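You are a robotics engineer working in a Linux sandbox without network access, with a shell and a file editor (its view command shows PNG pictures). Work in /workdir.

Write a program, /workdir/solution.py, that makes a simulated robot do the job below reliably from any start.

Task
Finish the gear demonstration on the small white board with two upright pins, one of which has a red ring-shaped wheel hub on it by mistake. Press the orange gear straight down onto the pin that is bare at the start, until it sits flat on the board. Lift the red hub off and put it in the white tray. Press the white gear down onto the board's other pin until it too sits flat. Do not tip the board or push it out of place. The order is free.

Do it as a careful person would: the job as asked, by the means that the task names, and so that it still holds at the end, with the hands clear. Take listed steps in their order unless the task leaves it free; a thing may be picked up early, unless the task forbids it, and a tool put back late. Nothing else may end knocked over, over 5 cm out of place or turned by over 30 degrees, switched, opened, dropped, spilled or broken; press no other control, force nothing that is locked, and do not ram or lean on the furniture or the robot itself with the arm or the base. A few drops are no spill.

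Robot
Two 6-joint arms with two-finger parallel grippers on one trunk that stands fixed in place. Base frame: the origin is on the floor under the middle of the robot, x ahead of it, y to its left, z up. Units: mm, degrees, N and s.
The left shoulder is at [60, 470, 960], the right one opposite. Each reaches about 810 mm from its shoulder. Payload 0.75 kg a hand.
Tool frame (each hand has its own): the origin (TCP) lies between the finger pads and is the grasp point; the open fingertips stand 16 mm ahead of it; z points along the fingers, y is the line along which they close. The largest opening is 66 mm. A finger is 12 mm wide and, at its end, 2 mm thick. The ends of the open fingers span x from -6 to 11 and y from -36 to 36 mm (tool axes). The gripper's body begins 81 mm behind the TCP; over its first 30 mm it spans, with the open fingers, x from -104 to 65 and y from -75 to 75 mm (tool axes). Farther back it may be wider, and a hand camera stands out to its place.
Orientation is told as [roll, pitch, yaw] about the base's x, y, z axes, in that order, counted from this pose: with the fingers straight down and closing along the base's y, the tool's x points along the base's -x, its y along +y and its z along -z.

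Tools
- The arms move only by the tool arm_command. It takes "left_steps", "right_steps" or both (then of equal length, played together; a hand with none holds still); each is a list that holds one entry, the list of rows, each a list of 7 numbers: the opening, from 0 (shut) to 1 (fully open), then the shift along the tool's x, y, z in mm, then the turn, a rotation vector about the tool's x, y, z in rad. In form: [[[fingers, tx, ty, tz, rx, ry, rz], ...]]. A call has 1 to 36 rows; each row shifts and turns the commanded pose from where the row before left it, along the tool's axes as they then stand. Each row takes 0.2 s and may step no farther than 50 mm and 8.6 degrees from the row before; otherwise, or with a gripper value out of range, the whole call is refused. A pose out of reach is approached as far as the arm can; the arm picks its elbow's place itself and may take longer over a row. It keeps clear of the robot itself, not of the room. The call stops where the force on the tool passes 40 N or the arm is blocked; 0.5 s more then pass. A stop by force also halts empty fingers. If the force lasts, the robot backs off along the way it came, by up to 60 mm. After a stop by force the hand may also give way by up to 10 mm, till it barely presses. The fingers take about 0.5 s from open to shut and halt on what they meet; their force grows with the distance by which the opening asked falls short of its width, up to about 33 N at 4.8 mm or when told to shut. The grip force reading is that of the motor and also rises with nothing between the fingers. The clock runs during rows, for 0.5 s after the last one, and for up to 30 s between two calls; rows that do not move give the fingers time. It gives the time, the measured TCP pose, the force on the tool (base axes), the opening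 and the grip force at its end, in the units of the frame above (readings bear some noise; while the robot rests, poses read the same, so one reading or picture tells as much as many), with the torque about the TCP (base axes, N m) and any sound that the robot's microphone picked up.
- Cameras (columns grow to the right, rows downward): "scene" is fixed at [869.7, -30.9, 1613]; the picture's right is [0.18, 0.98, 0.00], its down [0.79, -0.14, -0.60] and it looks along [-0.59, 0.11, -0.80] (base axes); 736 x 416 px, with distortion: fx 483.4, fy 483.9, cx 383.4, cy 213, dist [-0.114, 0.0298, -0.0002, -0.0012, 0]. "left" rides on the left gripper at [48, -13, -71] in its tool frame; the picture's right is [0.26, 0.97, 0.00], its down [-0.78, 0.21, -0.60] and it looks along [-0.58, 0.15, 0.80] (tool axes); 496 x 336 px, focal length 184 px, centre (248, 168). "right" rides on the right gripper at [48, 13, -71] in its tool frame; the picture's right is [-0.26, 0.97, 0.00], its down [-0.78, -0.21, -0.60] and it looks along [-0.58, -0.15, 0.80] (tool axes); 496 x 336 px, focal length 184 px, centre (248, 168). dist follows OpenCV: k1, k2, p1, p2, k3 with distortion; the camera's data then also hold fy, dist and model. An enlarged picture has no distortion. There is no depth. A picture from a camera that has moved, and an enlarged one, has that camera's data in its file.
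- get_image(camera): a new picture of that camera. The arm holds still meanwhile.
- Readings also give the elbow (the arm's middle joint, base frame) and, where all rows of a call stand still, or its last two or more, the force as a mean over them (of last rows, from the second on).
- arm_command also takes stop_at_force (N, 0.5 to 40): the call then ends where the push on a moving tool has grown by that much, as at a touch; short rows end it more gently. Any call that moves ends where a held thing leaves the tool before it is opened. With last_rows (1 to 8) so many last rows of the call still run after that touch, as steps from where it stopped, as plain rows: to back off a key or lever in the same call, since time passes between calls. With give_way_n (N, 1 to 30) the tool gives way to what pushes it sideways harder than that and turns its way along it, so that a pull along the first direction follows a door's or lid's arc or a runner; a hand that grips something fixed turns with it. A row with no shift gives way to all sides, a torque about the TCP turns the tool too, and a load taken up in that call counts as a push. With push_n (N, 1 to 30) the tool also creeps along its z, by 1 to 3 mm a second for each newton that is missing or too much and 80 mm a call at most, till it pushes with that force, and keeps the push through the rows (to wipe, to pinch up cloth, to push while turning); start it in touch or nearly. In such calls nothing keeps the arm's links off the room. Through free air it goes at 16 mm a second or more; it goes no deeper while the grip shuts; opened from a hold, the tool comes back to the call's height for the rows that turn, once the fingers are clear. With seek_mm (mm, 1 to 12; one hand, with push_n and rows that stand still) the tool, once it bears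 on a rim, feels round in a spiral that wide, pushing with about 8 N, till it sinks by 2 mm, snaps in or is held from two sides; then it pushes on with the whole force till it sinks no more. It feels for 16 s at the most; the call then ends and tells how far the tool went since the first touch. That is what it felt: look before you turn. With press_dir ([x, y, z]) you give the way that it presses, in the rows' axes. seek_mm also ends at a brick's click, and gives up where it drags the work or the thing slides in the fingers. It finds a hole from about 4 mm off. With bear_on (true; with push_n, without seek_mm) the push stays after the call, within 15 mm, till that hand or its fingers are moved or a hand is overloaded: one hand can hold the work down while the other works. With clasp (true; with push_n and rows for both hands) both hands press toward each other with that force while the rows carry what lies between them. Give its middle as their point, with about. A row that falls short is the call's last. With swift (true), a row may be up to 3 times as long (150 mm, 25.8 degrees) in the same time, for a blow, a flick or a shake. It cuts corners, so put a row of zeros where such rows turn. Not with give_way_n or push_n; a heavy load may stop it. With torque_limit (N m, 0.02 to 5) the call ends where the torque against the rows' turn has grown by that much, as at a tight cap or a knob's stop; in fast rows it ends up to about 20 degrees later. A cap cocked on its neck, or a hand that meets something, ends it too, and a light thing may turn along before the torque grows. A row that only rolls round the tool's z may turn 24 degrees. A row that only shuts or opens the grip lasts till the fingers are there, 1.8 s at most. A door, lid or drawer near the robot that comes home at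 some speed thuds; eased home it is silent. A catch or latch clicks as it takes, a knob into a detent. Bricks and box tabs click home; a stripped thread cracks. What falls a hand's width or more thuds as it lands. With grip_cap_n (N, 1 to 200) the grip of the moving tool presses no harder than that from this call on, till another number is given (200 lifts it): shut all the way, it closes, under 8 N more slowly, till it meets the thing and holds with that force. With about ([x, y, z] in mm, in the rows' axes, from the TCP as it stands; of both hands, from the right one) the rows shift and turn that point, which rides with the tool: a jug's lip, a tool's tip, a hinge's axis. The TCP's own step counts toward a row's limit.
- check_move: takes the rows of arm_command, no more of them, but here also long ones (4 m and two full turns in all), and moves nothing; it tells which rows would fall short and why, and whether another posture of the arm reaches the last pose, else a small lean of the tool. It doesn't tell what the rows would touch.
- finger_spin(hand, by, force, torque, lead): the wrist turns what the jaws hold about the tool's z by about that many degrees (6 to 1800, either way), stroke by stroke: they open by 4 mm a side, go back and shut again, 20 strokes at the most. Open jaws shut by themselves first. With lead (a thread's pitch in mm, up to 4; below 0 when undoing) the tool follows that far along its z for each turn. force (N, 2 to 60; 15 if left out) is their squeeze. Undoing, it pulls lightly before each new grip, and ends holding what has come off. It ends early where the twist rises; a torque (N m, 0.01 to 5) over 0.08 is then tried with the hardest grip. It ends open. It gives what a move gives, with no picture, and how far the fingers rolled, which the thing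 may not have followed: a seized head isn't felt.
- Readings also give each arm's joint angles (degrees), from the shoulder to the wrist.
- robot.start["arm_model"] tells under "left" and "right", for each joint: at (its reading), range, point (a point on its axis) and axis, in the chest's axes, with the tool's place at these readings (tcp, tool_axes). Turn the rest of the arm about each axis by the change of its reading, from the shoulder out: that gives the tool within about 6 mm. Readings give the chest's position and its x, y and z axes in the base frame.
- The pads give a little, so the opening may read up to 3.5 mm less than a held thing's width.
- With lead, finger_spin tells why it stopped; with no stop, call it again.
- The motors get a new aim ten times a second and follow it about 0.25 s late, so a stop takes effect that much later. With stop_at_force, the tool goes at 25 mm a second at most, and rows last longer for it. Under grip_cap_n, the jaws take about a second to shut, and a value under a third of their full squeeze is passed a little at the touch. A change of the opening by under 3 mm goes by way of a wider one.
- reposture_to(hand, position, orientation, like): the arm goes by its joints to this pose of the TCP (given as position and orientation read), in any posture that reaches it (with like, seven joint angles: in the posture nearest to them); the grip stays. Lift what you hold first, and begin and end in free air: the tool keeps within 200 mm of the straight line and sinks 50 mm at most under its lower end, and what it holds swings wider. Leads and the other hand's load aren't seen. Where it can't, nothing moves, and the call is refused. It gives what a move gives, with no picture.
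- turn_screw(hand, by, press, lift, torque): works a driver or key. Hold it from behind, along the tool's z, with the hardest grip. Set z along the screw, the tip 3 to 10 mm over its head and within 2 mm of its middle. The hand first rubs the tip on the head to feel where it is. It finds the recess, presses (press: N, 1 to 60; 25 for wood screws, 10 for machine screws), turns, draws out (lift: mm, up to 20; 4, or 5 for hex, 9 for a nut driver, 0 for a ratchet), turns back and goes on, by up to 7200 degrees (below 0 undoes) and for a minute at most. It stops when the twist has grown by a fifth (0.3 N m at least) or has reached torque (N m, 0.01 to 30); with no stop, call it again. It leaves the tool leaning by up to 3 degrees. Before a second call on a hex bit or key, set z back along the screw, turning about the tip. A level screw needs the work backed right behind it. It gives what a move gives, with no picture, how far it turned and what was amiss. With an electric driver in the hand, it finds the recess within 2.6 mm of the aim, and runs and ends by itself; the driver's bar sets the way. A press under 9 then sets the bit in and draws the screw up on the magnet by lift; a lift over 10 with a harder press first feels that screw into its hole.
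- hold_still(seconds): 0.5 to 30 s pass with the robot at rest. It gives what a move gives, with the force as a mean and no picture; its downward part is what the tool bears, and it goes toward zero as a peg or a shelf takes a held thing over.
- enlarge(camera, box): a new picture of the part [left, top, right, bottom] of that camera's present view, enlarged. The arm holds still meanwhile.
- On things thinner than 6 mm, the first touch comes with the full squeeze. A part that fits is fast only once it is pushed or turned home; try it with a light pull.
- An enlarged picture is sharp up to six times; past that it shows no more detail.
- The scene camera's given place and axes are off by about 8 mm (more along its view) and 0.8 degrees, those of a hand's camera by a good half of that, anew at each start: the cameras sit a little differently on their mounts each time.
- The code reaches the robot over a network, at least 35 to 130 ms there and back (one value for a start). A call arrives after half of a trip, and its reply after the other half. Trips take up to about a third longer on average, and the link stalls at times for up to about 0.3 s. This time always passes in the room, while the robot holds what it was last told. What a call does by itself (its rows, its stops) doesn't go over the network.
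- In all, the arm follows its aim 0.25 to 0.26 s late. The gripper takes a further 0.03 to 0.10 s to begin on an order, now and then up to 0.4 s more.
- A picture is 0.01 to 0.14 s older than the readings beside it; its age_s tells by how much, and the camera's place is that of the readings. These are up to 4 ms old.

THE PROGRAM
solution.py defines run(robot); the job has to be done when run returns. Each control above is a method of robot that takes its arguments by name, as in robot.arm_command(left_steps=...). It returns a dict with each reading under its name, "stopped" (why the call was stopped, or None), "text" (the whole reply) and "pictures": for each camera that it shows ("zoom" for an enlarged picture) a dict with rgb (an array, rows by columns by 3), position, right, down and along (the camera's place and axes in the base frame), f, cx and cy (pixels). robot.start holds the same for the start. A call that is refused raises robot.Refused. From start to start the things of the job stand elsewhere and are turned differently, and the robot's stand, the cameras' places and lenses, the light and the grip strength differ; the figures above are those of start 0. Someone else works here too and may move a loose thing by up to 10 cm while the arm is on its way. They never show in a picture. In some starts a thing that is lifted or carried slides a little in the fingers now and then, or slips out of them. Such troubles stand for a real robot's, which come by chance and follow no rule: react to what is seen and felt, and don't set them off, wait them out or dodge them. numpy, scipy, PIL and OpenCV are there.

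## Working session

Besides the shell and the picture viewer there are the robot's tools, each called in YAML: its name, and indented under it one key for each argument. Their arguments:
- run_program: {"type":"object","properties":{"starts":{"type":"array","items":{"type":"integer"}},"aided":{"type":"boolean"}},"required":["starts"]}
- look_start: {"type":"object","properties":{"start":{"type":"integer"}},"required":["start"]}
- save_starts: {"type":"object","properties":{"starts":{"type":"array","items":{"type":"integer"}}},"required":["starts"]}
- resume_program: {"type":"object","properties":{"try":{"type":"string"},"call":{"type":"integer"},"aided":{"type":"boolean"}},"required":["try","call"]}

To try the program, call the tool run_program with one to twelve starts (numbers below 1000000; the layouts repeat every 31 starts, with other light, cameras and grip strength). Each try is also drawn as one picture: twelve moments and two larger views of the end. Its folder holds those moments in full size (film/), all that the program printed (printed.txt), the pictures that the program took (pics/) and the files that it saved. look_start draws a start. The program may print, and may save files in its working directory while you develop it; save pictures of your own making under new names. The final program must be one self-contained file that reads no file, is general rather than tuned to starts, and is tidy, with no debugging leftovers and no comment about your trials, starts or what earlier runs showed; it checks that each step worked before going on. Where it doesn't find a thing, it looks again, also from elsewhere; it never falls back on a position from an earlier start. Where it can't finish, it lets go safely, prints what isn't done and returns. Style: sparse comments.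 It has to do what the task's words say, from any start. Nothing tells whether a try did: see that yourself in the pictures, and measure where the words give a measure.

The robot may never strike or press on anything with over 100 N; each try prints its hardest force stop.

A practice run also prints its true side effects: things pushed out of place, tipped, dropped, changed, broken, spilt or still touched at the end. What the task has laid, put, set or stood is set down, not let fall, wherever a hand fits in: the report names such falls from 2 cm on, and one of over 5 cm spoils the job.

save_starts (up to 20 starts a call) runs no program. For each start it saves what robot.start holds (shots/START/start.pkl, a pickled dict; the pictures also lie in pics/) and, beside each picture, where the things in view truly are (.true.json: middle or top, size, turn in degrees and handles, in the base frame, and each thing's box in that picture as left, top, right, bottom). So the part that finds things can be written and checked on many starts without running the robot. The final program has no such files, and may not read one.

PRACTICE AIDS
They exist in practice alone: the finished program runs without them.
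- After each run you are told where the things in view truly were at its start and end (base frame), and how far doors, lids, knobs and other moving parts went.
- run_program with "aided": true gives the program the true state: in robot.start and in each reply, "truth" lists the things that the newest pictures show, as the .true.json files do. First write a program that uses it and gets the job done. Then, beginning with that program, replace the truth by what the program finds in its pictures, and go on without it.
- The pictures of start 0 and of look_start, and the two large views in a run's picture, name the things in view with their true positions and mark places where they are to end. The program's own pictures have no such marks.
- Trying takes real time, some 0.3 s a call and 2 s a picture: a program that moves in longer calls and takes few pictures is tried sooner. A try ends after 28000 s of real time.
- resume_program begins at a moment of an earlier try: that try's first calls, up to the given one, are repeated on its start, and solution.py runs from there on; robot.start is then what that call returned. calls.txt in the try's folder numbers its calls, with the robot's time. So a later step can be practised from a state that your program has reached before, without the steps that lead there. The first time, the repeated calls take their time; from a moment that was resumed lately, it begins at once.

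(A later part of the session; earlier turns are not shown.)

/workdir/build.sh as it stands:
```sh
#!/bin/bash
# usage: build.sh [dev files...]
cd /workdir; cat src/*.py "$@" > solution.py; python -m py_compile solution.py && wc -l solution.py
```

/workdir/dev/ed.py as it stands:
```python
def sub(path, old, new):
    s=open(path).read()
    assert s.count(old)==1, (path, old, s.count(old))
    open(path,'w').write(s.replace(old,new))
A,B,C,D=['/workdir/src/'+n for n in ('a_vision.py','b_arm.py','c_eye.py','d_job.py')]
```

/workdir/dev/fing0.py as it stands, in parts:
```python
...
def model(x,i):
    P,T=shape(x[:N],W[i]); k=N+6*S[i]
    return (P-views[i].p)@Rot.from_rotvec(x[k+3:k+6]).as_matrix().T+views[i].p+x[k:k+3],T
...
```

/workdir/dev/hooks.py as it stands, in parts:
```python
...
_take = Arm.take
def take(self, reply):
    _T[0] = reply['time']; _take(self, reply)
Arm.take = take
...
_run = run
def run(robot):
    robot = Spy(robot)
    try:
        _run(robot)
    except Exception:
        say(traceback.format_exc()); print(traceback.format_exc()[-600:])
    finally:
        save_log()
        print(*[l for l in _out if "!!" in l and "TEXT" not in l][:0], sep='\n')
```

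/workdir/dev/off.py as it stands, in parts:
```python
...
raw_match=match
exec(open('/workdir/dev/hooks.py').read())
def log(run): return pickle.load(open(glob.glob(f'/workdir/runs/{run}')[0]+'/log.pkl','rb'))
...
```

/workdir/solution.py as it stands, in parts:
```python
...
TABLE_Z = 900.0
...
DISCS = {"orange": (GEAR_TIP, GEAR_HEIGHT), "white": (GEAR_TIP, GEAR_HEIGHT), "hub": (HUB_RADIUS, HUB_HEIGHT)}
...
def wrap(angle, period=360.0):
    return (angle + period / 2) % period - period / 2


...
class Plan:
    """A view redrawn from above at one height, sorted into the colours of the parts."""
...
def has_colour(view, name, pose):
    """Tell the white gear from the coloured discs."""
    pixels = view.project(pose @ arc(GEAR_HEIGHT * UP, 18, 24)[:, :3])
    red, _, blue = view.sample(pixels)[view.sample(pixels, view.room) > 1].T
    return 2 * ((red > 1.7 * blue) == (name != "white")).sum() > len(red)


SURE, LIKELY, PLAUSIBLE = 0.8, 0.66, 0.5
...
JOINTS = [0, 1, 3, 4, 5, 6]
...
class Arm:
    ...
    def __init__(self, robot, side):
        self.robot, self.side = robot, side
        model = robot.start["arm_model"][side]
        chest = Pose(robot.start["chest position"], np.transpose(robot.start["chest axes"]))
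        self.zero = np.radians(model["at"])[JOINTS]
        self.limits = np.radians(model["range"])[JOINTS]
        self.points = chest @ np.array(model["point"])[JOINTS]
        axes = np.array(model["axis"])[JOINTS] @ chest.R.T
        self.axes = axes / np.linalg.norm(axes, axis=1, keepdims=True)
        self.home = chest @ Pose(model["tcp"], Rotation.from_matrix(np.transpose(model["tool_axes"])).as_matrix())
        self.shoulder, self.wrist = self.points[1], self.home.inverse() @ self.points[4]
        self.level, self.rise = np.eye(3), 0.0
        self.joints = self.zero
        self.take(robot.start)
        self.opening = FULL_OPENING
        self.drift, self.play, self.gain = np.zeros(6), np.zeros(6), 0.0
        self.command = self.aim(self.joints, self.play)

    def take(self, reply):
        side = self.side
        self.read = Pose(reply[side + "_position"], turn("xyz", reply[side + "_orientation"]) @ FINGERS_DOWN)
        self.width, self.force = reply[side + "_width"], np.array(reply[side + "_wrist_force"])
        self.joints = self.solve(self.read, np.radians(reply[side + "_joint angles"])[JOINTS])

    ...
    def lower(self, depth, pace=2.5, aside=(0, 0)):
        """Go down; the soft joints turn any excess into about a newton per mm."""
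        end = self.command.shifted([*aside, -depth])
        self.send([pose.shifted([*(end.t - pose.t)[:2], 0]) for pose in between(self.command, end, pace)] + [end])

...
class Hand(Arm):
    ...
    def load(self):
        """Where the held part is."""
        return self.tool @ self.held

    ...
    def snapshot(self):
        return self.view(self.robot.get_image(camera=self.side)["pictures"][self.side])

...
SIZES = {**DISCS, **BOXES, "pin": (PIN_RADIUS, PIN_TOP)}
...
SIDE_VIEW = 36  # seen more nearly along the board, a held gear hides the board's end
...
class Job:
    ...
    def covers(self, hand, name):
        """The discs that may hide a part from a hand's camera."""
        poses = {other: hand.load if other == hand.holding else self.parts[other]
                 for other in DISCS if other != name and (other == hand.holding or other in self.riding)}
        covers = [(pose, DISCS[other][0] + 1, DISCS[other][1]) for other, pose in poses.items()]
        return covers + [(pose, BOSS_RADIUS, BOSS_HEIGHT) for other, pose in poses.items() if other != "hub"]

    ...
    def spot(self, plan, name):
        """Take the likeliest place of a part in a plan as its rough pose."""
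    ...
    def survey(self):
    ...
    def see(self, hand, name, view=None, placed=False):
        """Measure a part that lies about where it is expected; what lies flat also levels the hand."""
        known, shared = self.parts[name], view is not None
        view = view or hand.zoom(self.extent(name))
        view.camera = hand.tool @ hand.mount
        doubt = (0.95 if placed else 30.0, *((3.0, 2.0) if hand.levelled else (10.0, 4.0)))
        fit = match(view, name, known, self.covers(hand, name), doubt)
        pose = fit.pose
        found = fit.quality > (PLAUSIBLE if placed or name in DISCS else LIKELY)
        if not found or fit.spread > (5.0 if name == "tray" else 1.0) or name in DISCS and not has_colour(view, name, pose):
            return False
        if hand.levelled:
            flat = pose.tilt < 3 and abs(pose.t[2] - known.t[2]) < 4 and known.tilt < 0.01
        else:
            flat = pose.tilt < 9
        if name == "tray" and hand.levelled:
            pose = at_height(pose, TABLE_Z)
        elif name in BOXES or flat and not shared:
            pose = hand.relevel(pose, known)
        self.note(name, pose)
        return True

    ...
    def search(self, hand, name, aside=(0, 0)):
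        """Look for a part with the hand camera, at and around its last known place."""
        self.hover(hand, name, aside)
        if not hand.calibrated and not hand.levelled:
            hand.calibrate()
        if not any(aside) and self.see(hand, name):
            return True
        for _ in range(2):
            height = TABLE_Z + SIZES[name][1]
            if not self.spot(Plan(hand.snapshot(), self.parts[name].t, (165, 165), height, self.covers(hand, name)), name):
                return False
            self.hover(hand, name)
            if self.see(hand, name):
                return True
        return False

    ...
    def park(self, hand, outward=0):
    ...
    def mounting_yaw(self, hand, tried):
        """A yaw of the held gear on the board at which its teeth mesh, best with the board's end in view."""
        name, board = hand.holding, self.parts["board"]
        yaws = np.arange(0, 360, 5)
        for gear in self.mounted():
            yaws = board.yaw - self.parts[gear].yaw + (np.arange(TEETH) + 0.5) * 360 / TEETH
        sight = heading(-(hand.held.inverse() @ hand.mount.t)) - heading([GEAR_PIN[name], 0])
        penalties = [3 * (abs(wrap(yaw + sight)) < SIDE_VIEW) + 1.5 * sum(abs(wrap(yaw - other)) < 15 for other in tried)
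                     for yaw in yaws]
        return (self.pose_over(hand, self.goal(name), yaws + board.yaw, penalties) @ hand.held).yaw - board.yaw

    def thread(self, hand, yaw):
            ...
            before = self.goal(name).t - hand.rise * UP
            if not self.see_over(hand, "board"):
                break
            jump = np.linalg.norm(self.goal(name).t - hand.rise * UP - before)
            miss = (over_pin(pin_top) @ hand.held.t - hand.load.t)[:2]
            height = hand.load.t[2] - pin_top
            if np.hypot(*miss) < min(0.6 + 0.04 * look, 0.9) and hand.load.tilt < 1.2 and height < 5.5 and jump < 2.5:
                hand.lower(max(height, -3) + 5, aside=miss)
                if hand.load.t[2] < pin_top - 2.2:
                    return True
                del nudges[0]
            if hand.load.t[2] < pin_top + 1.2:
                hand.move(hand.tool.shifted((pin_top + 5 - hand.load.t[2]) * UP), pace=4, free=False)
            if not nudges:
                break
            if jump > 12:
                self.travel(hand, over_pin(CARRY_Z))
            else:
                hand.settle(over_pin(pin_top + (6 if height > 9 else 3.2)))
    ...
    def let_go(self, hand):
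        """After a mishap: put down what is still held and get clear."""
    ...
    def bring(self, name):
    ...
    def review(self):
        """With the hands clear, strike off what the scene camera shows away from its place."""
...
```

```bash
cd /workdir && cat > dev/t_thread.py <<'E'
import sys,glob,re
import numpy as np
R=[]
for run in sorted(glob.glob('/workdir/runs/0[12]*')):
    if not glob.glob(run+'/trace.txt') or run[14:17]<sys.argv[1]: continue
    L=[l for l in open(run+'/trace.txt').read().split('\n') if '#' not in l]
    g=lambda l:[np.array(x.split(),float) for x in re.findall(r'\[([^\]]*)\]',l)]
    last=None
    for i,l in enumerate(L):
        if ' tool ' in l:
            over=[k for k in L[last+1:i] if 'OVER board True' in k] if last else []
            if over and 'err' not in l and 'n4' in l or over and 'err' not in l and 'n5' in l:
                o=g(over[-1])[0]; a,b=g(L[last]),g(l)
                nxt=[k for k in L[i+1:i+12] if ' tool ' in k][0]
                R.append((o[2]-18+b[0][2]-a[0][2],o[2]-18,b[1][2]-a[1][2],np.hypot(*(o[:2]+b[0][:2]-a[0][:2])),np.hypot(*o[:2]),'err' not in nxt,run[14:],l.split()[0]))
            last=i
R.sort(); print(len(R),sum(r[5] for r in R))
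for r in R[len(R)//2:]: print('depth %.1f before %.1f dcmd %.1f endmiss %.1f miss %.1f'%r[:5],*r[5:])
E
python dev/t_thread.py 019
```

```text
59 45
depth -4.2 before 3.2 dcmd -0.5 endmiss 0.5 miss 0.6 True 024_start126 42.7
depth -4.1 before 3.6 dcmd -0.9 endmiss 1.2 miss 1.5 True 024_start125 323.5
depth -4.1 before 0.8 dcmd -1.1 endmiss 0.7 miss 0.3 True 020_start111 202.8
depth -4.0 before 2.8 dcmd -0.4 endmiss 0.8 miss 0.5 True 023_start118 94.0
depth -4.0 before 1.4 dcmd -0.9 endmiss 0.5 miss 0.6 True 020_start112 288.7
depth -3.9 before 2.6 dcmd -1.2 endmiss 1.5 miss 0.7 True 023_start119 283.1
depth -3.7 before 3.1 dcmd -1.0 endmiss 1.0 miss 0.5 True 023_start123 101.4
depth -3.5 before 4.6 dcmd -1.6 endmiss 0.4 miss 0.3 True 024_start129 87.5
depth -3.4 before 2.0 dcmd -2.1 endmiss 0.8 miss 0.5 True 024_start127 39.0
depth -3.3 before 3.8 dcmd -1.5 endmiss 0.7 miss 0.8 True 022_start118 87.9
depth -3.2 before 2.4 dcmd -2.0 endmiss 1.0 miss 0.2 True 024_start127 225.5
depth -3.2 before 3.7 dcmd -1.8 endmiss 0.7 miss 0.5 True 023_start123 322.1
depth -3.2 before 1.7 dcmd -1.7 endmiss 0.4 miss 0.6 True 022_start118 279.3
depth -2.9 before 1.7 dcmd -1.9 endmiss 0.6 miss 0.6 True 019_start109 146.1
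depth -2.7 before 4.1 dcmd -1.5 endmiss 0.5 miss 0.2 True 021_start114 38.4
depth -2.3 before 2.1 dcmd -2.2 endmiss 1.1 miss 0.4 True 022_start116 61.9
depth -1.9 before 4.1 dcmd -3.0 endmiss 1.8 miss 0.9 False 024_start125 284.4
depth -1.7 before 0.4 dcmd -3.1 endmiss 1.1 miss 0.4 False 020_start113 289.2
depth -1.6 before 3.5 dcmd -3.4 endmiss 1.0 miss 0.2 False 020_start113 302.4
depth -1.5 before 1.9 dcmd -3.2 endmiss 1.4 miss 0.7 False 022_start118 81.8
depth -1.5 before 2.4 dcmd -3.1 endmiss 1.5 miss 0.8 False 024_start125 254.9
depth -1.2 before 4.5 dcmd -4.0 endmiss 1.1 miss 1.2 False 023_start119 245.8
depth -0.9 before 4.9 dcmd -4.1 endmiss 2.2 miss 0.5 False 020_start112 64.3
depth -0.7 before 2.8 dcmd -4.3 endmiss 1.5 miss 0.3 False 020_start113 185.7
depth -0.6 before 3.9 dcmd -4.3 endmiss 1.8 miss 0.8 False 023_start119 252.3
depth -0.6 before 4.0 dcmd -4.4 endmiss 2.5 miss 0.6 False 024_start125 317.1
depth -0.5 before 2.7 dcmd -4.8 endmiss 1.7 miss 0.7 False 021_start102 161.7
depth -0.4 before 2.5 dcmd -4.5 endmiss 0.8 miss 0.4 False 023_start119 239.1
depth -0.3 before 4.4 dcmd -4.6 endmiss 1.9 miss 1.3 False 024_start125 274.0
depth 0.0 before 1.0 dcmd -4.3 endmiss 1.4 miss 0.4 False 023_start124 263.0
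```

```bash
cd /workdir && cp -r src src_v4 && python - <<'E'
exec(open('/workdir/dev/ed.py').read())
sub(D,'''                if hand.load.t[2] < pin_top - 2.2:
                    return True
''','''                if 0.8 < pin_top - hand.load.t[2] <= 2.5:
                    hand.lower(3)
                if pin_top - hand.load.t[2] > 2.5:
                    return True
''')
E
./build.sh; awk 'length>119 {print FILENAME": "FNR": "length}' src/*.py; python -m pyflakes solution.py 2>&1 | head; python - <<'E'
import re,ast,collections
s=open('/workdir/solution.py').read(); t=ast.parse(s)
names=set()
for n in ast.walk(t):
    if isinstance(n,(ast.FunctionDef,ast.ClassDef)): names.add(n.name)
    if isinstance(n,ast.Name) and isinstance(n.ctx,ast.Store): names.add(n.id)
    if isinstance(n,ast.Attribute) and isinstance(n.ctx,ast.Store): names.add(n.attr)
print([n for n in names if len(re.findall(r'\b'+n+r'\b',s))<2])
E
```

```text
1299 solution.py
src/d_job.py: 168: 124
src/d_job.py: 216: 123
src/d_job.py: 386: 121
src/d_job.py: 579: 122
python3.13: No module named pyflakes
['__lt__', 'limits', 'force', 'run', '__matmul__']
```

```bash
cd /workdir && python - <<'E'
import pickle,glob,numpy as np
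s=pickle.load(open('shots/0/start.pkl','rb'))
for side in ('left','right'): print(side,s['arm_model'][side]['range'])
J={'left':[],'right':[]}
for f in glob.glob('runs/02*/log.pkl'):
    for l in pickle.load(open(f,'rb'))['lags']: J[l[0]].append(np.degrees(l[1]))
for k,v in J.items(): print(k,np.min(v,0).round(),np.max(v,0).round())
E
```

```text
left [[-175.0, 175.0], [-104.0, 70.0], [0.0, 0.0], [2.0, 178.0], [-175.0, 175.0], [-105.0, 126.0], [-175.0, 175.0]]
right [[-175.0, 175.0], [-104.0, 70.0], [0.0, 0.0], [2.0, 178.0], [-175.0, 175.0], [-105.0, 126.0], [-175.0, 175.0]]
left [-11. -22.  32. -30.  22. -88.] [ 64.  52. 120.  45. 101.  88.]
right [ -7. -22.  45. -22.  35. -27.] [ 64.  46. 107.  14.  92.  39.]
```

```bash
cd /workdir && python - <<'E'
exec(open('/workdir/dev/ed.py').read())
sub(B,'''        self.limits = np.radians(model["range"])[JOINTS]
''','')
sub(B,'''        self.width, self.force = reply[side + "_width"], np.array(reply[side + "_wrist_force"])
''','''        self.width = reply[side + "_width"]
''')
sub('/workdir/dev/hooks.py',"_T[0] = reply['time']; _take(self, reply)","_T[0] = reply['time']; _take(self, reply); self.force = np.array(reply[self.side + '_wrist_force'])")
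sub(D,'''        found = fit.quality > (PLAUSIBLE if placed or name in DISCS else LIKELY)
        if not found or fit.spread > (5.0 if name == "tray" else 1.0) or name in DISCS and not has_colour(view, name, pose):
            return False
''','''        needed = PLAUSIBLE if placed or name in DISCS else LIKELY
        if fit.quality < needed or fit.spread > (5.0 if name == "tray" else 1.0):
            return False
        if name in DISCS and not has_colour(view, name, pose):
            return False
''')
sub(D,'''            height = TABLE_Z + SIZES[name][1]
            if not self.spot(Plan(hand.snapshot(), self.parts[name].t, (165, 165), height, self.covers(hand, name)), name):
''','''            height = TABLE_Z + SIZES[name][1]
            plan = Plan(hand.snapshot(), self.parts[name].t, (165, 165), height, self.covers(hand, name))
            if not self.spot(plan, name):
''')
sub(D,'''        penalties = [3 * (abs(wrap(yaw + sight)) < SIDE_VIEW) + 1.5 * sum(abs(wrap(yaw - other)) < 15 for other in tried)
                     for yaw in yaws]
''','''        penalties = 3.0 * (abs(wrap(yaws + sight)) < SIDE_VIEW)
        for other in tried:
            penalties += 1.5 * (abs(wrap(yaws - other)) < 15)
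''')
sub(D,'''        """Measure a part that lies about where it is expected; what lies flat also levels the hand."""
''','''        """Measure a part that lies about where it is expected (placed: just there).

        What lies flat also levels the hand.
        """
''')
s=open(D).read(); i=s.index('def run(robot):')
s=s[:i]+'''def run(robot):
    job = Job(robot)
    steps = {"orange": "the orange gear is not on its pin", "hub": "the red hub is not in the tray",
             "white": "the white gear is not on its pin"}
    try:
        job.survey()
        for name in steps:
            job.bring(name)
        job.review()
        for name in steps:
            if name not in job.done:
                job.bring(name)
    except Exception as error:
        print("Gave up:", error)
    for hand in job.hands:
        with suppress(Failure, robot.Refused):
            if hand.holding:
                job.let_go(hand)
            job.park(hand)
    missing = [text for name, text in steps.items() if name not in job.done]
    if missing:
        print("Not done:", "; ".join(missing))
    else:
        print("Done: both gears sit on their pins and the hub is in the tray.")
'''
open(D,'w').write(s)
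E
./build.sh; awk 'length>119 {print FILENAME": "FNR": "length}' src/*.py; cp solution.py out/final_candidate1.py
```

```text
1308 solution.py
```

run_program:
  starts: [200,201,202,203,204,205,206,207,208,209,210,211]

```text
start 200: the program ran to its end; ended at 174 s after 111 calls; force stops 0; side effects: none; picture: runs/025_start200/film.png
truly, at the start (base frame, mm): bored gear middle [431.0, 66.0, 904.0], turned 116.0 degrees; first gear pin top [513.0, 170.0, 908.0], turned -90.0 degrees; wheel hub middle [571.0, 166.0, 913.0], turned 0.0 degrees; white sorting tray top [533.0, -70.0, 903.0], turned 0.0 degrees; bored gear middle [496.0, 269.0, 904.0], turned 82.0 degrees; second gear pin top [571.0, 170.0, 908.0], turned -90.0 degrees; gear board middle [543.0, 170.0, 913.0], turned 0.0 degrees; sorting tray middle [533.0, -70.0, 911.0], turned 0.0 degrees; second island drawer middle [436.0, 351.0, 784.0], slid to 0.0 (shut 0.0, open 312.0); glue stick middle [590.0, 450.0, 948.0], turned 0.0 degrees; third island drawer middle [436.0, -233.0, 784.0], slid to 0.0 (shut 0.0, open 312.0); printed cube middle [713.0, 120.0, 914.0], turned 25.0 degrees; hex driver middle [690.0, 470.0, 910.0], turned 80.0 degrees; second pull-out board middle [478.0, 351.0, 681.0], slid to 0.0 (shut 0.0, open 300.0)
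truly, at the end (base frame, mm): bored gear middle [514.0, 169.0, 912.0], turned 127.0 degrees; first gear pin top [514.0, 169.0, 908.0], turned -90.0 degrees; wheel hub middle [502.0, -67.0, 908.0], turned -30.0 degrees; white sorting tray top [533.0, -70.0, 903.0], turned 0.0 degrees; bored gear middle [573.0, 169.0, 912.0], turned 70.0 degrees; second gear pin top [572.0, 169.0, 908.0], turned -90.0 degrees; glue stick middle [590.0, 450.0, 948.0], turned 0.0 degrees; white printer model dial middle [615.0, -475.0, 940.0], turned to -0.0 degrees (shut 0.0, open 60.0); gear board middle [544.0, 169.0, 913.0], turned 0.0 degrees; third island drawer middle [436.0, -233.0, 784.0], slid to 0.0 (shut 0.0, open 312.0); hex driver middle [690.0, 470.0, 910.0], turned 80.0 degrees; white printer bed carriage middle [673.0, -625.0, 1021.0], slid to -0.0 (shut -50.0, open 30.0); white printer build plate middle [673.0, -625.0, 1057.0], turned -90.0 degrees; white printer gantry middle [658.0, -625.0, 1232.0], slid to -0.0 (shut -100.0, open 10.0); sorting tray middle [533.0, -70.0, 911.0], turned 0.0 degrees
truly, parts that move: second island drawer slides from 0 (shut) to 312 (open) mm: 0 at the start, 0 to 0 on the way, 0 at the end; third island drawer slides from 0 (shut) to 312 (open) mm: 0 at the start, 0 to 0 on the way, 0 at the end; second pull-out board slides from 0 (shut) to 300 (open) mm: 0 at the start, 0 to 0 on the way, 0 at the end; white printer model dial turns from 0 (shut) to 60 (open) degrees: -0 at the start, -0 to -0 on the way, -0 at the end; white printer bed carriage slides from -50 (shut) to 30 (open) mm: -0 at the start, -0 to -0 on the way, -0 at the end; white printer gantry slides from -100 (shut) to 10 (open) mm: -0 at the start, -0 to -0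 on the way, -0 at the end; wheel hub rib slides from 0 (shut) to 2 (open) mm: -0 at the start, -0 to -0 on the way, -0 at the end; third pull-out board slides from 0 (shut) to 300 (open) mm: 0 at the start, 0 to 0 on the way, 0 at the end
Done: both gears sit on their pins and the hub is in the tray.

start 201: the program ran to its end; ended at 197 s after 111 calls; force stops 0; side effects: none; picture: runs/025_start201/film.png
truly, at the start (base frame, mm): bored gear middle [529.0, 34.0, 904.0], turned -85.0 degrees; first gear pin top [500.0, 162.0, 908.0], turned -90.0 degrees; wheel hub middle [558.0, 158.0, 913.0], turned 0.0 degrees; white sorting tray top [520.0, -78.0, 903.0], turned 0.0 degrees; bored gear middle [502.0, 255.0, 904.0], turned -3.0 degrees; second gear pin top [558.0, 162.0, 908.0], turned -90.0 degrees; gear board middle [530.0, 162.0, 913.0], turned 0.0 degrees; white printer model dial middle [665.0, -525.0, 940.0], turned to -0.0 degrees (shut 0.0, open 60.0); white printer bed carriage middle [723.0, -675.0, 1021.0], slid to -0.0 (shut -50.0, open 30.0); white printer build plate middle [723.0, -675.0, 1057.0], turned -90.0 degrees; white printer load and eject button middle [605.0, -910.0, 939.0], slid to -0.0 (shut 0.0, open 3.0); white printer gantry middle [708.0, -675.0, 1232.0], slid to -0.0 (shut -100.0, open 10.0); white printer print head middle [705.0, -675.0, 1249.0], slid to 0.0 (shut -90.0, open 90.0); second island drawer middle [486.0, 301.0, 784.0], slid to 0.0 (shut 0.0, open 312.0); sorting tray middle [520.0, -78.0, 911.0], turned 0.0 degrees; glue stick middle [640.0, 400.0, 948.0], turned 0.0 degrees
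truly, at the end (base frame, mm): bored gear middle [497.0, 163.0, 912.0], turned -78.0 degrees; first gear pin top [497.0, 163.0, 908.0], turned -90.0 degrees; wheel hub middle [486.0, -76.0, 908.0], turned -27.0 degrees; white sorting tray top [520.0, -78.0, 903.0], turned 0.0 degrees; bored gear middle [555.0, 162.0, 912.0], turned 51.0 degrees; second gear pin top [555.0, 163.0, 908.0], turned -90.0 degrees; glue stick middle [640.0, 400.0, 948.0], turned 0.0 degrees; second island drawer middle [486.0, 301.0, 784.0], slid to 0.0 (shut 0.0, open 312.0); gear board middle [527.0, 163.0, 913.0], turned 0.0 degrees; third island drawer middle [486.0, -283.0, 784.0], slid to 0.0 (shut 0.0, open 312.0); white printer model dial middle [665.0, -525.0, 940.0], turned to -0.0 degrees (shut 0.0, open 60.0); sorting tray middle [520.0, -78.0, 911.0], turned 0.0 degrees; hex driver middle [740.0, 420.0, 910.0], turned 80.0 degrees
truly, parts that move: white printer model dial turns from 0 (shut) to 60 (open) degrees: -0 at the start, -0 to -0 on the way, -0 at the end; white printer bed carriage slides from -50 (shut) to 30 (open) mm: -0 at the start, -0 to -0 on the way, -0 at the end; white printer load and eject button slides from 0 (shut) to 3 (open) mm: -0 at the start, -0 to -0 on the way, -0 at the end; white printer gantry slides from -100 (shut) to 10 (open) mm: -0 at the start, -0 to -0 on the way, -0 at the end; white printer print head slides from -90 (shut) to 90 (open) mm: 0 at the start, 0 to 0 on the way, 0 at the end; second island drawer slides from 0 (shut) to 312 (open) mm: 0 at the start, 0 to 0 on the way, 0 at the end; third island drawer slides from 0 (shut) to 312 (open) mm: 0 at the start, 0 to 0 on the way, 0 at the end; second pull-out board slides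 from 0 (shut) to 300 (open) mm: 0 at the start, 0 to 0 on the way, 0 at the end
Done: both gears sit on their pins and the hub is in the tray.

start 202: the program ran to its end; ended at 175 s after 103 calls; force stops 0; side effects: none; picture: runs/025_start202/film.png
truly, at the start (base frame, mm): bored gear middle [344.0, -57.0, 904.0], turned 3.0 degrees; first gear pin top [409.0, 70.0, 908.0], turned -90.0 degrees; wheel hub middle [467.0, 66.0, 913.0], turned 0.0 degrees; white sorting tray top [429.0, -170.0, 903.0], turned 0.0 degrees; bored gear middle [440.0, 202.0, 904.0], turned 113.0 degrees; second gear pin top [467.0, 70.0, 908.0], turned -90.0 degrees; gear board middle [439.0, 70.0, 913.0], turned 0.0 degrees; sorting tray middle [429.0, -170.0, 911.0], turned 0.0 degrees; second island drawer middle [486.0, 251.0, 784.0], slid to 0.0 (shut 0.0, open 312.0); printed cube middle [609.0, 20.0, 914.0], turned 25.0 degrees; glue stick middle [640.0, 350.0, 948.0], turned 0.0 degrees; third island drawer middle [486.0, -333.0, 784.0], slid to 0.0 (shut 0.0, open 312.0); printed cube middle [679.0, -70.0, 914.0], turned 50.0 degrees
truly, at the end (base frame, mm): bored gear middle [407.0, 69.0, 912.0], turned 19.0 degrees; first gear pin top [407.0, 70.0, 908.0], turned -91.0 degrees; wheel hub middle [428.0, -170.0, 908.0], turned -40.0 degrees; white sorting tray top [429.0, -170.0, 903.0], turned 0.0 degrees; bored gear middle [465.0, 69.0, 912.0], turned 110.0 degrees; second gear pin top [465.0, 69.0, 908.0], turned -91.0 degrees; sorting tray middle [429.0, -170.0, 911.0], turned 0.0 degrees; glue stick middle [640.0, 350.0, 948.0], turned 0.0 degrees; third island drawer middle [486.0, -333.0, 784.0], slid to 0.0 (shut 0.0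, open 312.0); second island drawer middle [486.0, 251.0, 784.0], slid to 0.0 (shut 0.0, open 312.0); gear board middle [437.0, 69.0, 913.0], turned -1.0 degrees
truly, parts that move: second island drawer slides from 0 (shut) to 312 (open) mm: 0 at the start, 0 to 0 on the way, 0 at the end; third island drawer slides from 0 (shut) to 312 (open) mm: 0 at the start, 0 to 0 on the way, 0 at the end; white printer model dial turns from 0 (shut) to 60 (open) degrees: -0 at the start, -0 to -0 on the way, -0 at the end; second pull-out board slides from 0 (shut) to 300 (open) mm: 0 at the start, 0 to 0 on the way, 0 at the end; wheel hub rib slides from 0 (shut) to 2 (open) mm: -0 at the start, -0 to -0 on the way, -0 at the end; third pull-out board slides from 0 (shut) to 300 (open) mm: 0 at the start, 0 to 0 on the way, 0 at the end
Done: both gears sit on their pins and the hub is in the tray.

start 203: the program ran to its end; ended at 178 s after 103 calls; force stops 0; side effects: none; picture: runs/025_start203/film.png
truly, at the start (base frame, mm): bored gear middle [428.0, 22.0, 904.0], turned 62.0 degrees; first gear pin top [392.0, 120.0, 908.0], turned -90.0 degrees; wheel hub middle [450.0, 116.0, 913.0], turned 0.0 degrees; white sorting tray top [412.0, -120.0, 903.0], turned 0.0 degrees; bored gear middle [378.0, 247.0, 904.0], turned 84.0 degrees; second gear pin top [450.0, 120.0, 908.0], turned -90.0 degrees; sorting tray middle [412.0, -120.0, 911.0], turned 0.0 degrees; gear board middle [422.0, 120.0, 913.0], turned 0.0 degrees; glue stick middle [640.0, 400.0, 948.0], turned 0.0 degrees; second island drawer middle [486.0, 301.0, 784.0], slid to 0.0 (shut 0.0, open 312.0); printed cube middle [592.0, 70.0, 914.0], turned 25.0 degrees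; third island drawer middle [486.0, -283.0, 784.0], slid to 0.0 (shut 0.0, open 312.0); printed cube middle [662.0, -20.0, 914.0], turned 50.0 degrees; hex driver middle [740.0, 420.0, 910.0], turned 80.0 degrees
truly, at the end (base frame, mm): bored gear middle [392.0, 119.0, 912.0], turned 64.0 degrees; first gear pin top [392.0, 119.0, 908.0], turned -90.0 degrees; wheel hub middle [411.0, -118.0, 908.0], turned -34.0 degrees; white sorting tray top [412.0, -120.0, 903.0], turned 0.0 degrees; bored gear middle [449.0, 119.0, 912.0], turned 66.0 degrees; second gear pin top [450.0, 119.0, 908.0], turned -90.0 degrees; sorting tray middle [412.0, -120.0, 911.0], turned 0.0 degrees; gear board middle [422.0, 119.0, 913.0], turned 0.0 degrees; second island drawer middle [486.0, 301.0, 784.0], slid to 0.0 (shut 0.0, open 312.0); third island drawer middle [486.0, -283.0, 784.0], slid to 0.0 (shut 0.0, open 312.0); white printer model dial middle [665.0, -525.0, 940.0], turned to -0.0 degrees (shut 0.0, open 60.0)
truly, parts that move: second island drawer slides from 0 (shut) to 312 (open) mm: 0 at the start, 0 to 0 on the way, 0 at the end; third island drawer slides from 0 (shut) to 312 (open) mm: 0 at the start, 0 to 0 on the way, 0 at the end; second pull-out board slides from 0 (shut) to 300 (open) mm: 0 at the start, 0 to 0 on the way, 0 at the end; wheel hub rib slides from 0 (shut) to 2 (open) mm: -0 at the start, -0 to -0 on the way, -0 at the end; third pull-out board slides from 0 (shut) to 300 (open) mm: 0 at the start, 0 to 0 on the way, 0 at the end; white printer model dial turns from 0 (shut) to 60 (open) degrees: -0 at the start, -0 to -0 on the way, -0 at the end
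Done: both gears sit on their pins and the hub is in the tray.

start 204: the program ran to its end; ended at 173 s after 114 calls; force stops 0; side effects: none; picture: runs/025_start204/film.png
truly, at the start (base frame, mm): bored gear middle [476.0, 70.0, 904.0], turned 109.0 degrees; first gear pin top [541.0, 170.0, 908.0], turned -90.0 degrees; wheel hub middle [599.0, 166.0, 913.0], turned 0.0 degrees; white sorting tray top [561.0, -70.0, 903.0], turned 0.0 degrees; bored gear middle [561.0, 333.0, 904.0], turned 1.0 degrees; second gear pin top [599.0, 170.0, 908.0], turned -90.0 degrees; sorting tray middle [561.0, -70.0, 911.0], turned 0.0 degrees; third island drawer middle [436.0, -233.0, 784.0], slid to 0.0 (shut 0.0, open 312.0); gear board middle [571.0, 170.0, 913.0], turned 0.0 degrees; second island drawer middle [436.0, 351.0, 784.0], slid to 0.0 (shut 0.0, open 312.0); glue stick middle [590.0, 450.0, 948.0], turned 0.0 degrees
truly, at the end (base frame, mm): bored gear middle [540.0, 168.0, 912.0], turned 119.0 degrees; first gear pin top [541.0, 168.0, 908.0], turned -91.0 degrees; wheel hub middle [560.0, -70.0, 908.0], turned -31.0 degrees; white sorting tray top [561.0, -70.0, 903.0], turned 0.0 degrees; bored gear middle [598.0, 167.0, 912.0], turned -12.0 degrees; second gear pin top [599.0, 167.0, 908.0], turned -91.0 degrees; glue stick middle [590.0, 450.0, 948.0], turned 0.0 degrees; second island drawer middle [436.0, 351.0, 784.0], slid to 0.0 (shut 0.0, open 312.0); white printer model dial middle [615.0, -475.0, 940.0], turned to -0.0 degrees (shut 0.0, open 60.0); third island drawer middle [436.0, -233.0, 784.0], slid to 0.0 (shut 0.0, open 312.0); gear board middle [571.0, 168.0, 913.0], turned -1.0 degrees; hex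 driver middle [690.0, 470.0, 910.0], turned 80.0 degrees; white printer bed carriage middle [673.0, -625.0, 1021.0], slid to -0.0 (shut -50.0, open 30.0); white printer build plate middle [673.0, -625.0, 1057.0], turned -90.0 degrees; second pull-out board middle [478.0, 351.0, 681.0], slid to 0.0 (shut 0.0, open 300.0); sorting tray middle [561.0, -70.0, 911.0], turned 0.0 degrees
truly, parts that move: third island drawer slides from 0 (shut) to 312 (open) mm: 0 at the start, 0 to 0 on the way, 0 at the end; second island drawer slides from 0 (shut) to 312 (open) mm: 0 at the start, 0 to 0 on the way, 0 at the end; second pull-out board slides from 0 (shut) to 300 (open) mm: 0 at the start, 0 to 0 on the way, 0 at the end; white printer model dial turns from 0 (shut) to 60 (open) degrees: -0 at the start, -0 to -0 on the way, -0 at the end; white printer bed carriage slides from -50 (shut) to 30 (open) mm: -0 at the start, -0 to -0 on the way, -0 at the end; wheel hub rib slides from 0 (shut) to 2 (open) mm: -0 at the start, -0 to -0 on the way, -0 at the end; third pull-out board slides from 0 (shut) to 300 (open) mm: 0 at the start, 0 to 0 on the way, 0 at the end
Done: both gears sit on their pins and the hub is in the tray.

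start 205: the program ran to its end; ended at 166 s after 100 calls; force stops 0; side effects: none; picture: runs/025_start205/film.png
truly, at the start (base frame, mm): bored gear middle [465.0, -18.0, 904.0], turned -80.0 degrees; first gear pin top [465.0, 70.0, 908.0], turned -90.0 degrees; wheel hub middle [523.0, 66.0, 913.0], turned 0.0 degrees; white sorting tray top [485.0, -170.0, 903.0], turned 0.0 degrees; bored gear middle [465.0, 159.0, 904.0], turned 82.0 degrees; second gear pin top [523.0, 70.0, 908.0], turned -90.0 degrees; sorting tray middle [485.0, -170.0, 911.0], turned 0.0 degrees; gear board middle [495.0, 70.0, 913.0], turned 0.0 degrees; printed cube middle [665.0, 20.0, 914.0], turned 25.0 degrees; second island drawer middle [536.0, 251.0, 784.0], slid to 0.0 (shut 0.0, open 312.0)
truly, at the end (base frame, mm): bored gear middle [462.0, 69.0, 912.0], turned -76.0 degrees; first gear pin top [462.0, 69.0, 908.0], turned -91.0 degrees; wheel hub middle [483.0, -168.0, 908.0], turned -30.0 degrees; white sorting tray top [485.0, -170.0, 903.0], turned 0.0 degrees; bored gear middle [520.0, 67.0, 912.0], turned 70.0 degrees; second gear pin top [520.0, 68.0, 908.0], turned -91.0 degrees; sorting tray middle [485.0, -170.0, 911.0], turned 0.0 degrees; third island drawer middle [536.0, -333.0, 784.0], slid to 0.0 (shut 0.0, open 312.0); glue stick middle [690.0, 350.0, 948.0], turned 0.0 degrees; second island drawer middle [536.0, 251.0, 784.0], slid to 0.0 (shut 0.0, open 312.0); gear board middle [492.0, 68.0, 913.0], turned -1.0 degrees
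truly, parts that move: second island drawer slides from 0 (shut) to 312 (open) mm: 0 at the start, 0 to 0 on the way, 0 at the end; third island drawer slides from 0 (shut) to 312 (open) mm: 0 at the start, 0 to 0 on the way, 0 at the end; second pull-out board slides from 0 (shut) to 300 (open) mm: 0 at the start, 0 to 0 on the way, 0 at the end; wheel hub rib slides from 0 (shut) to 2 (open) mm: -0 at the start, -0 to -0 on the way, -0 at the end; third pull-out board slides from 0 (shut) to 300 (open) mm: 0 at the start, 0 to 0 on the way, 0 at the end
Done: both gears sit on their pins and the hub is in the tray.

start 206: the program ran to its end; ended at 186 s after 102 calls; force stops 0; side effects: none; picture: runs/025_start206/film.png
truly, at the start (base frame, mm): bored gear middle [409.0, -43.0, 904.0], turned -103.0 degrees; first gear pin top [392.0, 70.0, 908.0], turned -90.0 degrees; wheel hub middle [450.0, 66.0, 913.0], turned 0.0 degrees; white sorting tray top [412.0, -170.0, 903.0], turned 0.0 degrees; bored gear middle [405.0, 216.0, 904.0], turned 152.0 degrees; second gear pin top [450.0, 70.0, 908.0], turned -90.0 degrees; gear board middle [422.0, 70.0, 913.0], turned 0.0 degrees; sorting tray middle [412.0, -170.0, 911.0], turned 0.0 degrees; second island drawer middle [486.0, 251.0, 784.0], slid to 0.0 (shut 0.0, open 312.0); printed cube middle [592.0, 20.0, 914.0], turned 25.0 degrees; glue stick middle [640.0, 350.0, 948.0], turned 0.0 degrees; printed cube middle [662.0, -70.0, 914.0], turned 50.0 degrees
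truly, at the end (base frame, mm): bored gear middle [390.0, 71.0, 912.0], turned -118.0 degrees; first gear pin top [391.0, 70.0, 908.0], turned -90.0 degrees; wheel hub middle [390.0, -167.0, 908.0], turned 7.0 degrees; white sorting tray top [412.0, -170.0, 903.0], turned 0.0 degrees; bored gear middle [448.0, 69.0, 912.0], turned 136.0 degrees; second gear pin top [449.0, 70.0, 908.0], turned -90.0 degrees; sorting tray middle [412.0, -170.0, 911.0], turned 0.0 degrees; glue stick middle [640.0, 350.0, 948.0], turned 0.0 degrees; third island drawer middle [486.0, -333.0, 784.0], slid to 0.0 (shut 0.0, open 312.0); second island drawer middle [486.0, 251.0, 784.0], slid to 0.0 (shut 0.0, open 312.0); gear board middle [421.0, 70.0, 913.0], turned 0.0 degrees; memory stick middle [682.0, -230.0, 905.0], turned 30.0 degrees
truly, parts that move: second island drawer slides from 0 (shut) to 312 (open) mm: 0 at the start, 0 to 0 on the way, 0 at the end; third island drawer slides from 0 (shut) to 312 (open) mm: 0 at the start, 0 to 0 on the way, 0 at the end; white printer model dial turns from 0 (shut) to 60 (open) degrees: -0 at the start, -0 to -0 on the way, -0 at the end; wheel hub rib slides from 0 (shut) to 2 (open) mm: -0 at the start, -0 to -0 on the way, -0 at the end; third pull-out board slides from 0 (shut) to 300 (open) mm: 0 at the start, 0 to 0 on the way, 0 at the end; second pull-out board slides from 0 (shut) to 300 (open) mm: 0 at the start, 0 to 0 on the way, 0 at the end
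Done: both gears sit on their pins and the hub is in the tray.

start 207: the program ran to its end; ended at 164 s after 99 calls; force stops 0; side effects: none; picture: runs/025_start207/film.png
truly, at the start (base frame, mm): bored gear middle [345.0, 19.0, 904.0], turned 6.0 degrees; first gear pin top [450.0, 135.0, 908.0], turned -90.0 degrees; wheel hub middle [508.0, 131.0, 913.0], turned 0.0 degrees; white sorting tray top [470.0, -105.0, 903.0], turned 0.0 degrees; bored gear middle [344.0, 251.0, 904.0], turned 18.0 degrees; second gear pin top [508.0, 135.0, 908.0], turned -90.0 degrees; gear board middle [480.0, 135.0, 913.0], turned 0.0 degrees; sorting tray middle [470.0, -105.0, 911.0], turned 0.0 degrees; glue stick middle [590.0, 450.0, 948.0], turned 0.0 degrees; second island drawer middle [436.0, 351.0, 784.0], slid to 0.0 (shut 0.0, open 312.0); hex driver middle [690.0, 470.0, 910.0], turned 80.0 degrees; third island drawer middle [436.0, -233.0, 784.0], slid to 0.0 (shut 0.0, open 312.0); printed cube middle [650.0, 85.0, 914.0], turned 25.0 degrees; second pull-out board middle [478.0, 351.0, 681.0], slid to 0.0 (shut 0.0, open 300.0); test dowel middle [790.0, 450.0, 985.0], turned 0.0 degrees
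truly, at the end (base frame, mm): bored gear middle [449.0, 134.0, 912.0], turned 24.0 degrees; first gear pin top [449.0, 134.0, 908.0], turned -90.0 degrees; wheel hub middle [471.0, -103.0, 908.0], turned -41.0 degrees; white sorting tray top [470.0, -105.0, 903.0], turned 0.0 degrees; bored gear middle [506.0, 134.0, 912.0], turned 84.0 degrees; second gear pin top [507.0, 134.0, 908.0], turned -90.0 degrees; glue stick middle [590.0, 450.0, 948.0], turned 0.0 degrees; white printer model dial middle [615.0, -475.0, 940.0], turned to -0.0 degrees (shut 0.0, open 60.0); gear board middle [479.0, 134.0, 913.0], turned 0.0 degrees; third island drawer middle [436.0, -233.0, 784.0], slid to 0.0 (shut 0.0, open 312.0); sorting tray middle [470.0, -105.0, 911.0], turned 0.0 degrees; hex driver middle [690.0, 470.0, 910.0], turned 80.0 degrees; white printer bed carriage middle [673.0, -625.0, 1021.0], slid to -0.0 (shut -50.0, open 30.0); white printer build plate middle [673.0, -625.0, 1057.0], turned -90.0 degrees
truly, parts that move: second island drawer slides from 0 (shut) to 312 (open) mm: 0 at the start, 0 to 0 on the way, 0 at the end; third island drawer slides from 0 (shut) to 312 (open) mm: 0 at the start, 0 to 0 on the way, 0 at the end; second pull-out board slides from 0 (shut) to 300 (open) mm: 0 at the start, 0 to 0 on the way, 0 at the end; white printer bed carriage slides from -50 (shut) to 30 (open) mm: -0 at the start, -0 to -0 on the way, -0 at the end; wheel hub rib slides from 0 (shut) to 2 (open) mm: -0 at the start, -0 to -0 on the way, -0 at the end; third pull-out board slides from 0 (shut) to 300 (open) mm: 0 at the start, 0 to 0 on the way, 0 at the end; white printer model dial turns from 0 (shut) to 60 (open) degrees: -0 at the start, -0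 to -0 on the way, -0 at the end
Done: both gears sit on their pins and the hub is in the tray.

start 208: the program ran to its end; ended at 149 s after 101 calls; force stops 0; side effects: none; picture: runs/025_start208/film.png
truly, at the start (base frame, mm): bored gear middle [539.0, -178.0, 904.0], turned 5.0 degrees; first gear pin top [500.0, -72.0, 908.0], turned -90.0 degrees; wheel hub middle [558.0, -74.0, 913.0], turned 0.0 degrees; white sorting tray top [520.0, -312.0, 903.0], turned 0.0 degrees; bored gear middle [458.0, 151.0, 904.0], turned -121.0 degrees; second gear pin top [558.0, -72.0, 908.0], turned -90.0 degrees; gear board middle [530.0, -72.0, 913.0], turned 0.0 degrees; sorting tray middle [520.0, -312.0, 911.0], turned 0.0 degrees; second island drawer middle [486.0, 201.0, 784.0], slid to 0.0 (shut 0.0, open 312.0); third island drawer middle [486.0, -383.0, 784.0], slid to 0.0 (shut 0.0, open 312.0); glue stick middle [640.0, 300.0, 948.0], turned 0.0 degrees
truly, at the end (base frame, mm): bored gear middle [502.0, -73.0, 912.0], turned 2.0 degrees; first gear pin top [501.0, -74.0, 908.0], turned -90.0 degrees; wheel hub middle [518.0, -315.0, 908.0], turned -21.0 degrees; white sorting tray top [520.0, -312.0, 903.0], turned 0.0 degrees; bored gear middle [560.0, -73.0, 912.0], turned -141.0 degrees; second gear pin top [559.0, -74.0, 908.0], turned -90.0 degrees; sorting tray middle [520.0, -312.0, 911.0], turned 0.0 degrees; third island drawer middle [486.0, -383.0, 784.0], slid to 0.0 (shut 0.0, open 312.0); glue stick middle [640.0, 300.0, 948.0], turned 0.0 degrees; second island drawer middle [486.0, 201.0, 784.0], slid to 0.0 (shut 0.0, open 312.0); gear board middle [531.0, -74.0, 913.0], turned 0.0 degrees
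truly, parts that move: second island drawer slides from 0 (shut) to 312 (open) mm: 0 at the start, 0 to 0 on the way, 0 at the end; third island drawer slides from 0 (shut) to 312 (open) mm: 0 at the start, 0 to 0 on the way, 0 at the end; third pull-out board slides from 0 (shut) to 300 (open) mm: 0 at the start, 0 to 0 on the way, 0 at the end; wheel hub rib slides from 0 (shut) to 2 (open) mm: -0 at the start, -0 to -0 on the way, -0 at the end; second pull-out board slides from 0 (shut) to 300 (open) mm: 0 at the start, 0 to 0 on the way, 0 at the end
Done: both gears sit on their pins and the hub is in the tray.

start 209: the program ran to its end; ended at 155 s after 99 calls; force stops 0; side effects: none; picture: runs/025_start209/film.png
truly, at the start (base frame, mm): bored gear middle [403.0, 15.0, 904.0], turned 85.0 degrees; first gear pin top [389.0, 120.0, 908.0], turned -90.0 degrees; wheel hub middle [447.0, 116.0, 913.0], turned 0.0 degrees; white sorting tray top [409.0, -120.0, 903.0], turned 0.0 degrees; bored gear middle [360.0, 208.0, 904.0], turned 160.0 degrees; second gear pin top [447.0, 120.0, 908.0], turned -90.0 degrees; gear board middle [419.0, 120.0, 913.0], turned 0.0 degrees; sorting tray middle [409.0, -120.0, 911.0], turned 0.0 degrees; printed cube middle [589.0, 70.0, 914.0], turned 25.0 degrees; second island drawer middle [436.0, 301.0, 784.0], slid to 0.0 (shut 0.0, open 312.0); glue stick middle [590.0, 400.0, 948.0], turned 0.0 degrees; printed cube middle [659.0, -20.0, 914.0], turned 50.0 degrees; third island drawer middle [436.0, -283.0, 784.0], slid to 0.0 (shut 0.0, open 312.0)
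truly, at the end (base frame, mm): bored gear middle [388.0, 118.0, 912.0], turned 92.0 degrees; first gear pin top [388.0, 119.0, 908.0], turned -91.0 degrees; wheel hub middle [412.0, -121.0, 908.0], turned -36.0 degrees; white sorting tray top [409.0, -120.0, 903.0], turned 0.0 degrees; bored gear middle [446.0, 117.0, 912.0], turned 173.0 degrees; second gear pin top [446.0, 118.0, 908.0], turned -91.0 degrees; glue stick middle [590.0, 400.0, 948.0], turned 0.0 degrees; second island drawer middle [436.0, 301.0, 784.0], slid to 0.0 (shut 0.0, open 312.0); sorting tray middle [409.0, -120.0, 911.0], turned 0.0 degrees; third island drawer middle [436.0, -283.0, 784.0], slid to 0.0 (shut 0.0, open 312.0); gear board middle [418.0, 118.0, 913.0], turned -1.0 degrees; white printer model dial middle [615.0, -525.0, 940.0], turned to -0.0 degrees (shut 0.0, open 60.0); hex driver middle [690.0, 420.0, 910.0], turned 80.0 degrees
truly, parts that move: second island drawer slides from 0 (shut) to 312 (open) mm: 0 at the start, 0 to 0 on the way, 0 at the end; third island drawer slides from 0 (shut) to 312 (open) mm: 0 at the start, 0 to 0 on the way, 0 at the end; white printer model dial turns from 0 (shut) to 60 (open) degrees: -0 at the start, -0 to -0 on the way, -0 at the end; wheel hub rib slides from 0 (shut) to 2 (open) mm: -0 at the start, -0 to -0 on the way, -0 at the end
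Done: both gears sit on their pins and the hub is in the tray.

start 210: the program ran to its end; ended at 200 s after 116 calls; force stops 0; side effects: none; picture: runs/025_start210/film.png
truly, at the start (base frame, mm): bored gear middle [416.0, -17.0, 904.0], turned 83.0 degrees; first gear pin top [500.0, 80.0, 908.0], turned -90.0 degrees; wheel hub middle [558.0, 76.0, 913.0], turned 0.0 degrees; white sorting tray top [520.0, -160.0, 903.0], turned 0.0 degrees; bored gear middle [470.0, 225.0, 904.0], turned -142.0 degrees; second gear pin top [558.0, 80.0, 908.0], turned -90.0 degrees; gear board middle [530.0, 80.0, 913.0], turned 0.0 degrees; sorting tray middle [520.0, -160.0, 911.0], turned 0.0 degrees; second island drawer middle [486.0, 301.0, 784.0], slid to 0.0 (shut 0.0, open 312.0); third island drawer middle [486.0, -283.0, 784.0], slid to 0.0 (shut 0.0, open 312.0); printed cube middle [700.0, 30.0, 914.0], turned 25.0 degrees
truly, at the end (base frame, mm): bored gear middle [500.0, 78.0, 912.0], turned 97.0 degrees; first gear pin top [500.0, 79.0, 908.0], turned -90.0 degrees; wheel hub middle [486.0, -155.0, 908.0], turned -64.0 degrees; white sorting tray top [520.0, -160.0, 903.0], turned 0.0 degrees; bored gear middle [558.0, 78.0, 912.0], turned -146.0 degrees; second gear pin top [558.0, 79.0, 908.0], turned -90.0 degrees; second island drawer middle [486.0, 301.0, 784.0], slid to 0.0 (shut 0.0, open 312.0); sorting tray middle [520.0, -160.0, 911.0], turned 0.0 degrees; third island drawer middle [486.0, -283.0, 784.0], slid to 0.0 (shut 0.0, open 312.0); white printer model dial middle [665.0, -525.0, 940.0], turned to -0.0 degrees (shut 0.0, open 60.0); gear board middle [530.0, 79.0, 913.0], turned 0.0 degrees
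truly, parts that move: second island drawer slides from 0 (shut) to 312 (open) mm: 0 at the start, 0 to 0 on the way, 0 at the end; third island drawer slides from 0 (shut) to 312 (open) mm: 0 at the start, 0 to 0 on the way, 0 at the end; white printer model dial turns from 0 (shut) to 60 (open) degrees: -0 at the start, -0 to -0 on the way, -0 at the end; second pull-out board slides from 0 (shut) to 300 (open) mm: 0 at the start, 0 to 0 on the way, 0 at the end; wheel hub rib slides from 0 (shut) to 2 (open) mm: -0 at the start, -0 to -0 on the way, -0 at the end; third pull-out board slides from 0 (shut) to 300 (open) mm: 0 at the start, 0 to 0 on the way, 0 at the end
Done: both gears sit on their pins and the hub is in the tray.

start 211: the program ran to its end; ended at 197 s after 116 calls; force stops 0; side effects: none; picture: runs/025_start211/film.png
truly, at the start (base frame, mm): bored gear middle [348.0, 17.0, 904.0], turned -164.0 degrees; first gear pin top [455.0, 120.0, 908.0], turned -90.0 degrees; wheel hub middle [513.0, 116.0, 913.0], turned 0.0 degrees; white sorting tray top [475.0, -120.0, 903.0], turned 0.0 degrees; bored gear middle [444.0, 223.0, 904.0], turned 99.0 degrees; second gear pin top [513.0, 120.0, 908.0], turned -90.0 degrees; sorting tray middle [475.0, -120.0, 911.0], turned 0.0 degrees; gear board middle [485.0, 120.0, 913.0], turned 0.0 degrees; second island drawer middle [486.0, 301.0, 784.0], slid to 0.0 (shut 0.0, open 312.0); third island drawer middle [486.0, -283.0, 784.0], slid to 0.0 (shut 0.0, open 312.0); glue stick middle [640.0, 400.0, 948.0], turned 0.0 degrees; printed cube middle [655.0, 70.0, 914.0], turned 25.0 degrees
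truly, at the end (base frame, mm): bored gear middle [454.0, 118.0, 912.0], turned -151.0 degrees; first gear pin top [455.0, 118.0, 908.0], turned -91.0 degrees; wheel hub middle [448.0, -122.0, 908.0], turned -35.0 degrees; white sorting tray top [475.0, -120.0, 903.0], turned 0.0 degrees; bored gear middle [513.0, 117.0, 912.0], turned 100.0 degrees; second gear pin top [513.0, 117.0, 908.0], turned -91.0 degrees; glue stick middle [640.0, 400.0, 948.0], turned 0.0 degrees; second island drawer middle [486.0, 301.0, 784.0], slid to 0.0 (shut 0.0, open 312.0); third island drawer middle [486.0, -283.0, 784.0], slid to 0.0 (shut 0.0, open 312.0); sorting tray middle [475.0, -120.0, 911.0], turned 0.0 degrees; gear board middle [485.0, 118.0, 913.0], turned -1.0 degrees; white printer model dial middle [665.0, -525.0, 940.0], turned to -0.0 degrees (shut 0.0, open 60.0)
truly, parts that move: second island drawer slides from 0 (shut) to 312 (open) mm: 0 at the start, 0 to 0 on the way, 0 at the end; third island drawer slides from 0 (shut) to 312 (open) mm: 0 at the start, 0 to 0 on the way, 0 at the end; white printer model dial turns from 0 (shut) to 60 (open) degrees: -0 at the start, -0 to -0 on the way, -0 at the end; second pull-out board slides from 0 (shut) to 300 (open) mm: 0 at the start, 0 to 0 on the way, 0 at the end; wheel hub rib slides from 0 (shut) to 2 (open) mm: -0 at the start, -0 to -0 on the way, -0 at the end; third pull-out board slides from 0 (shut) to 300 (open) mm: 0 at the start, 0 to 0 on the way, 0 at the end
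Done: both gears sit on their pins and the hub is in the tray.
```

```bash
cd /workdir && ./build.sh dev/hooks.py
```

```text
1423 solution.py
```

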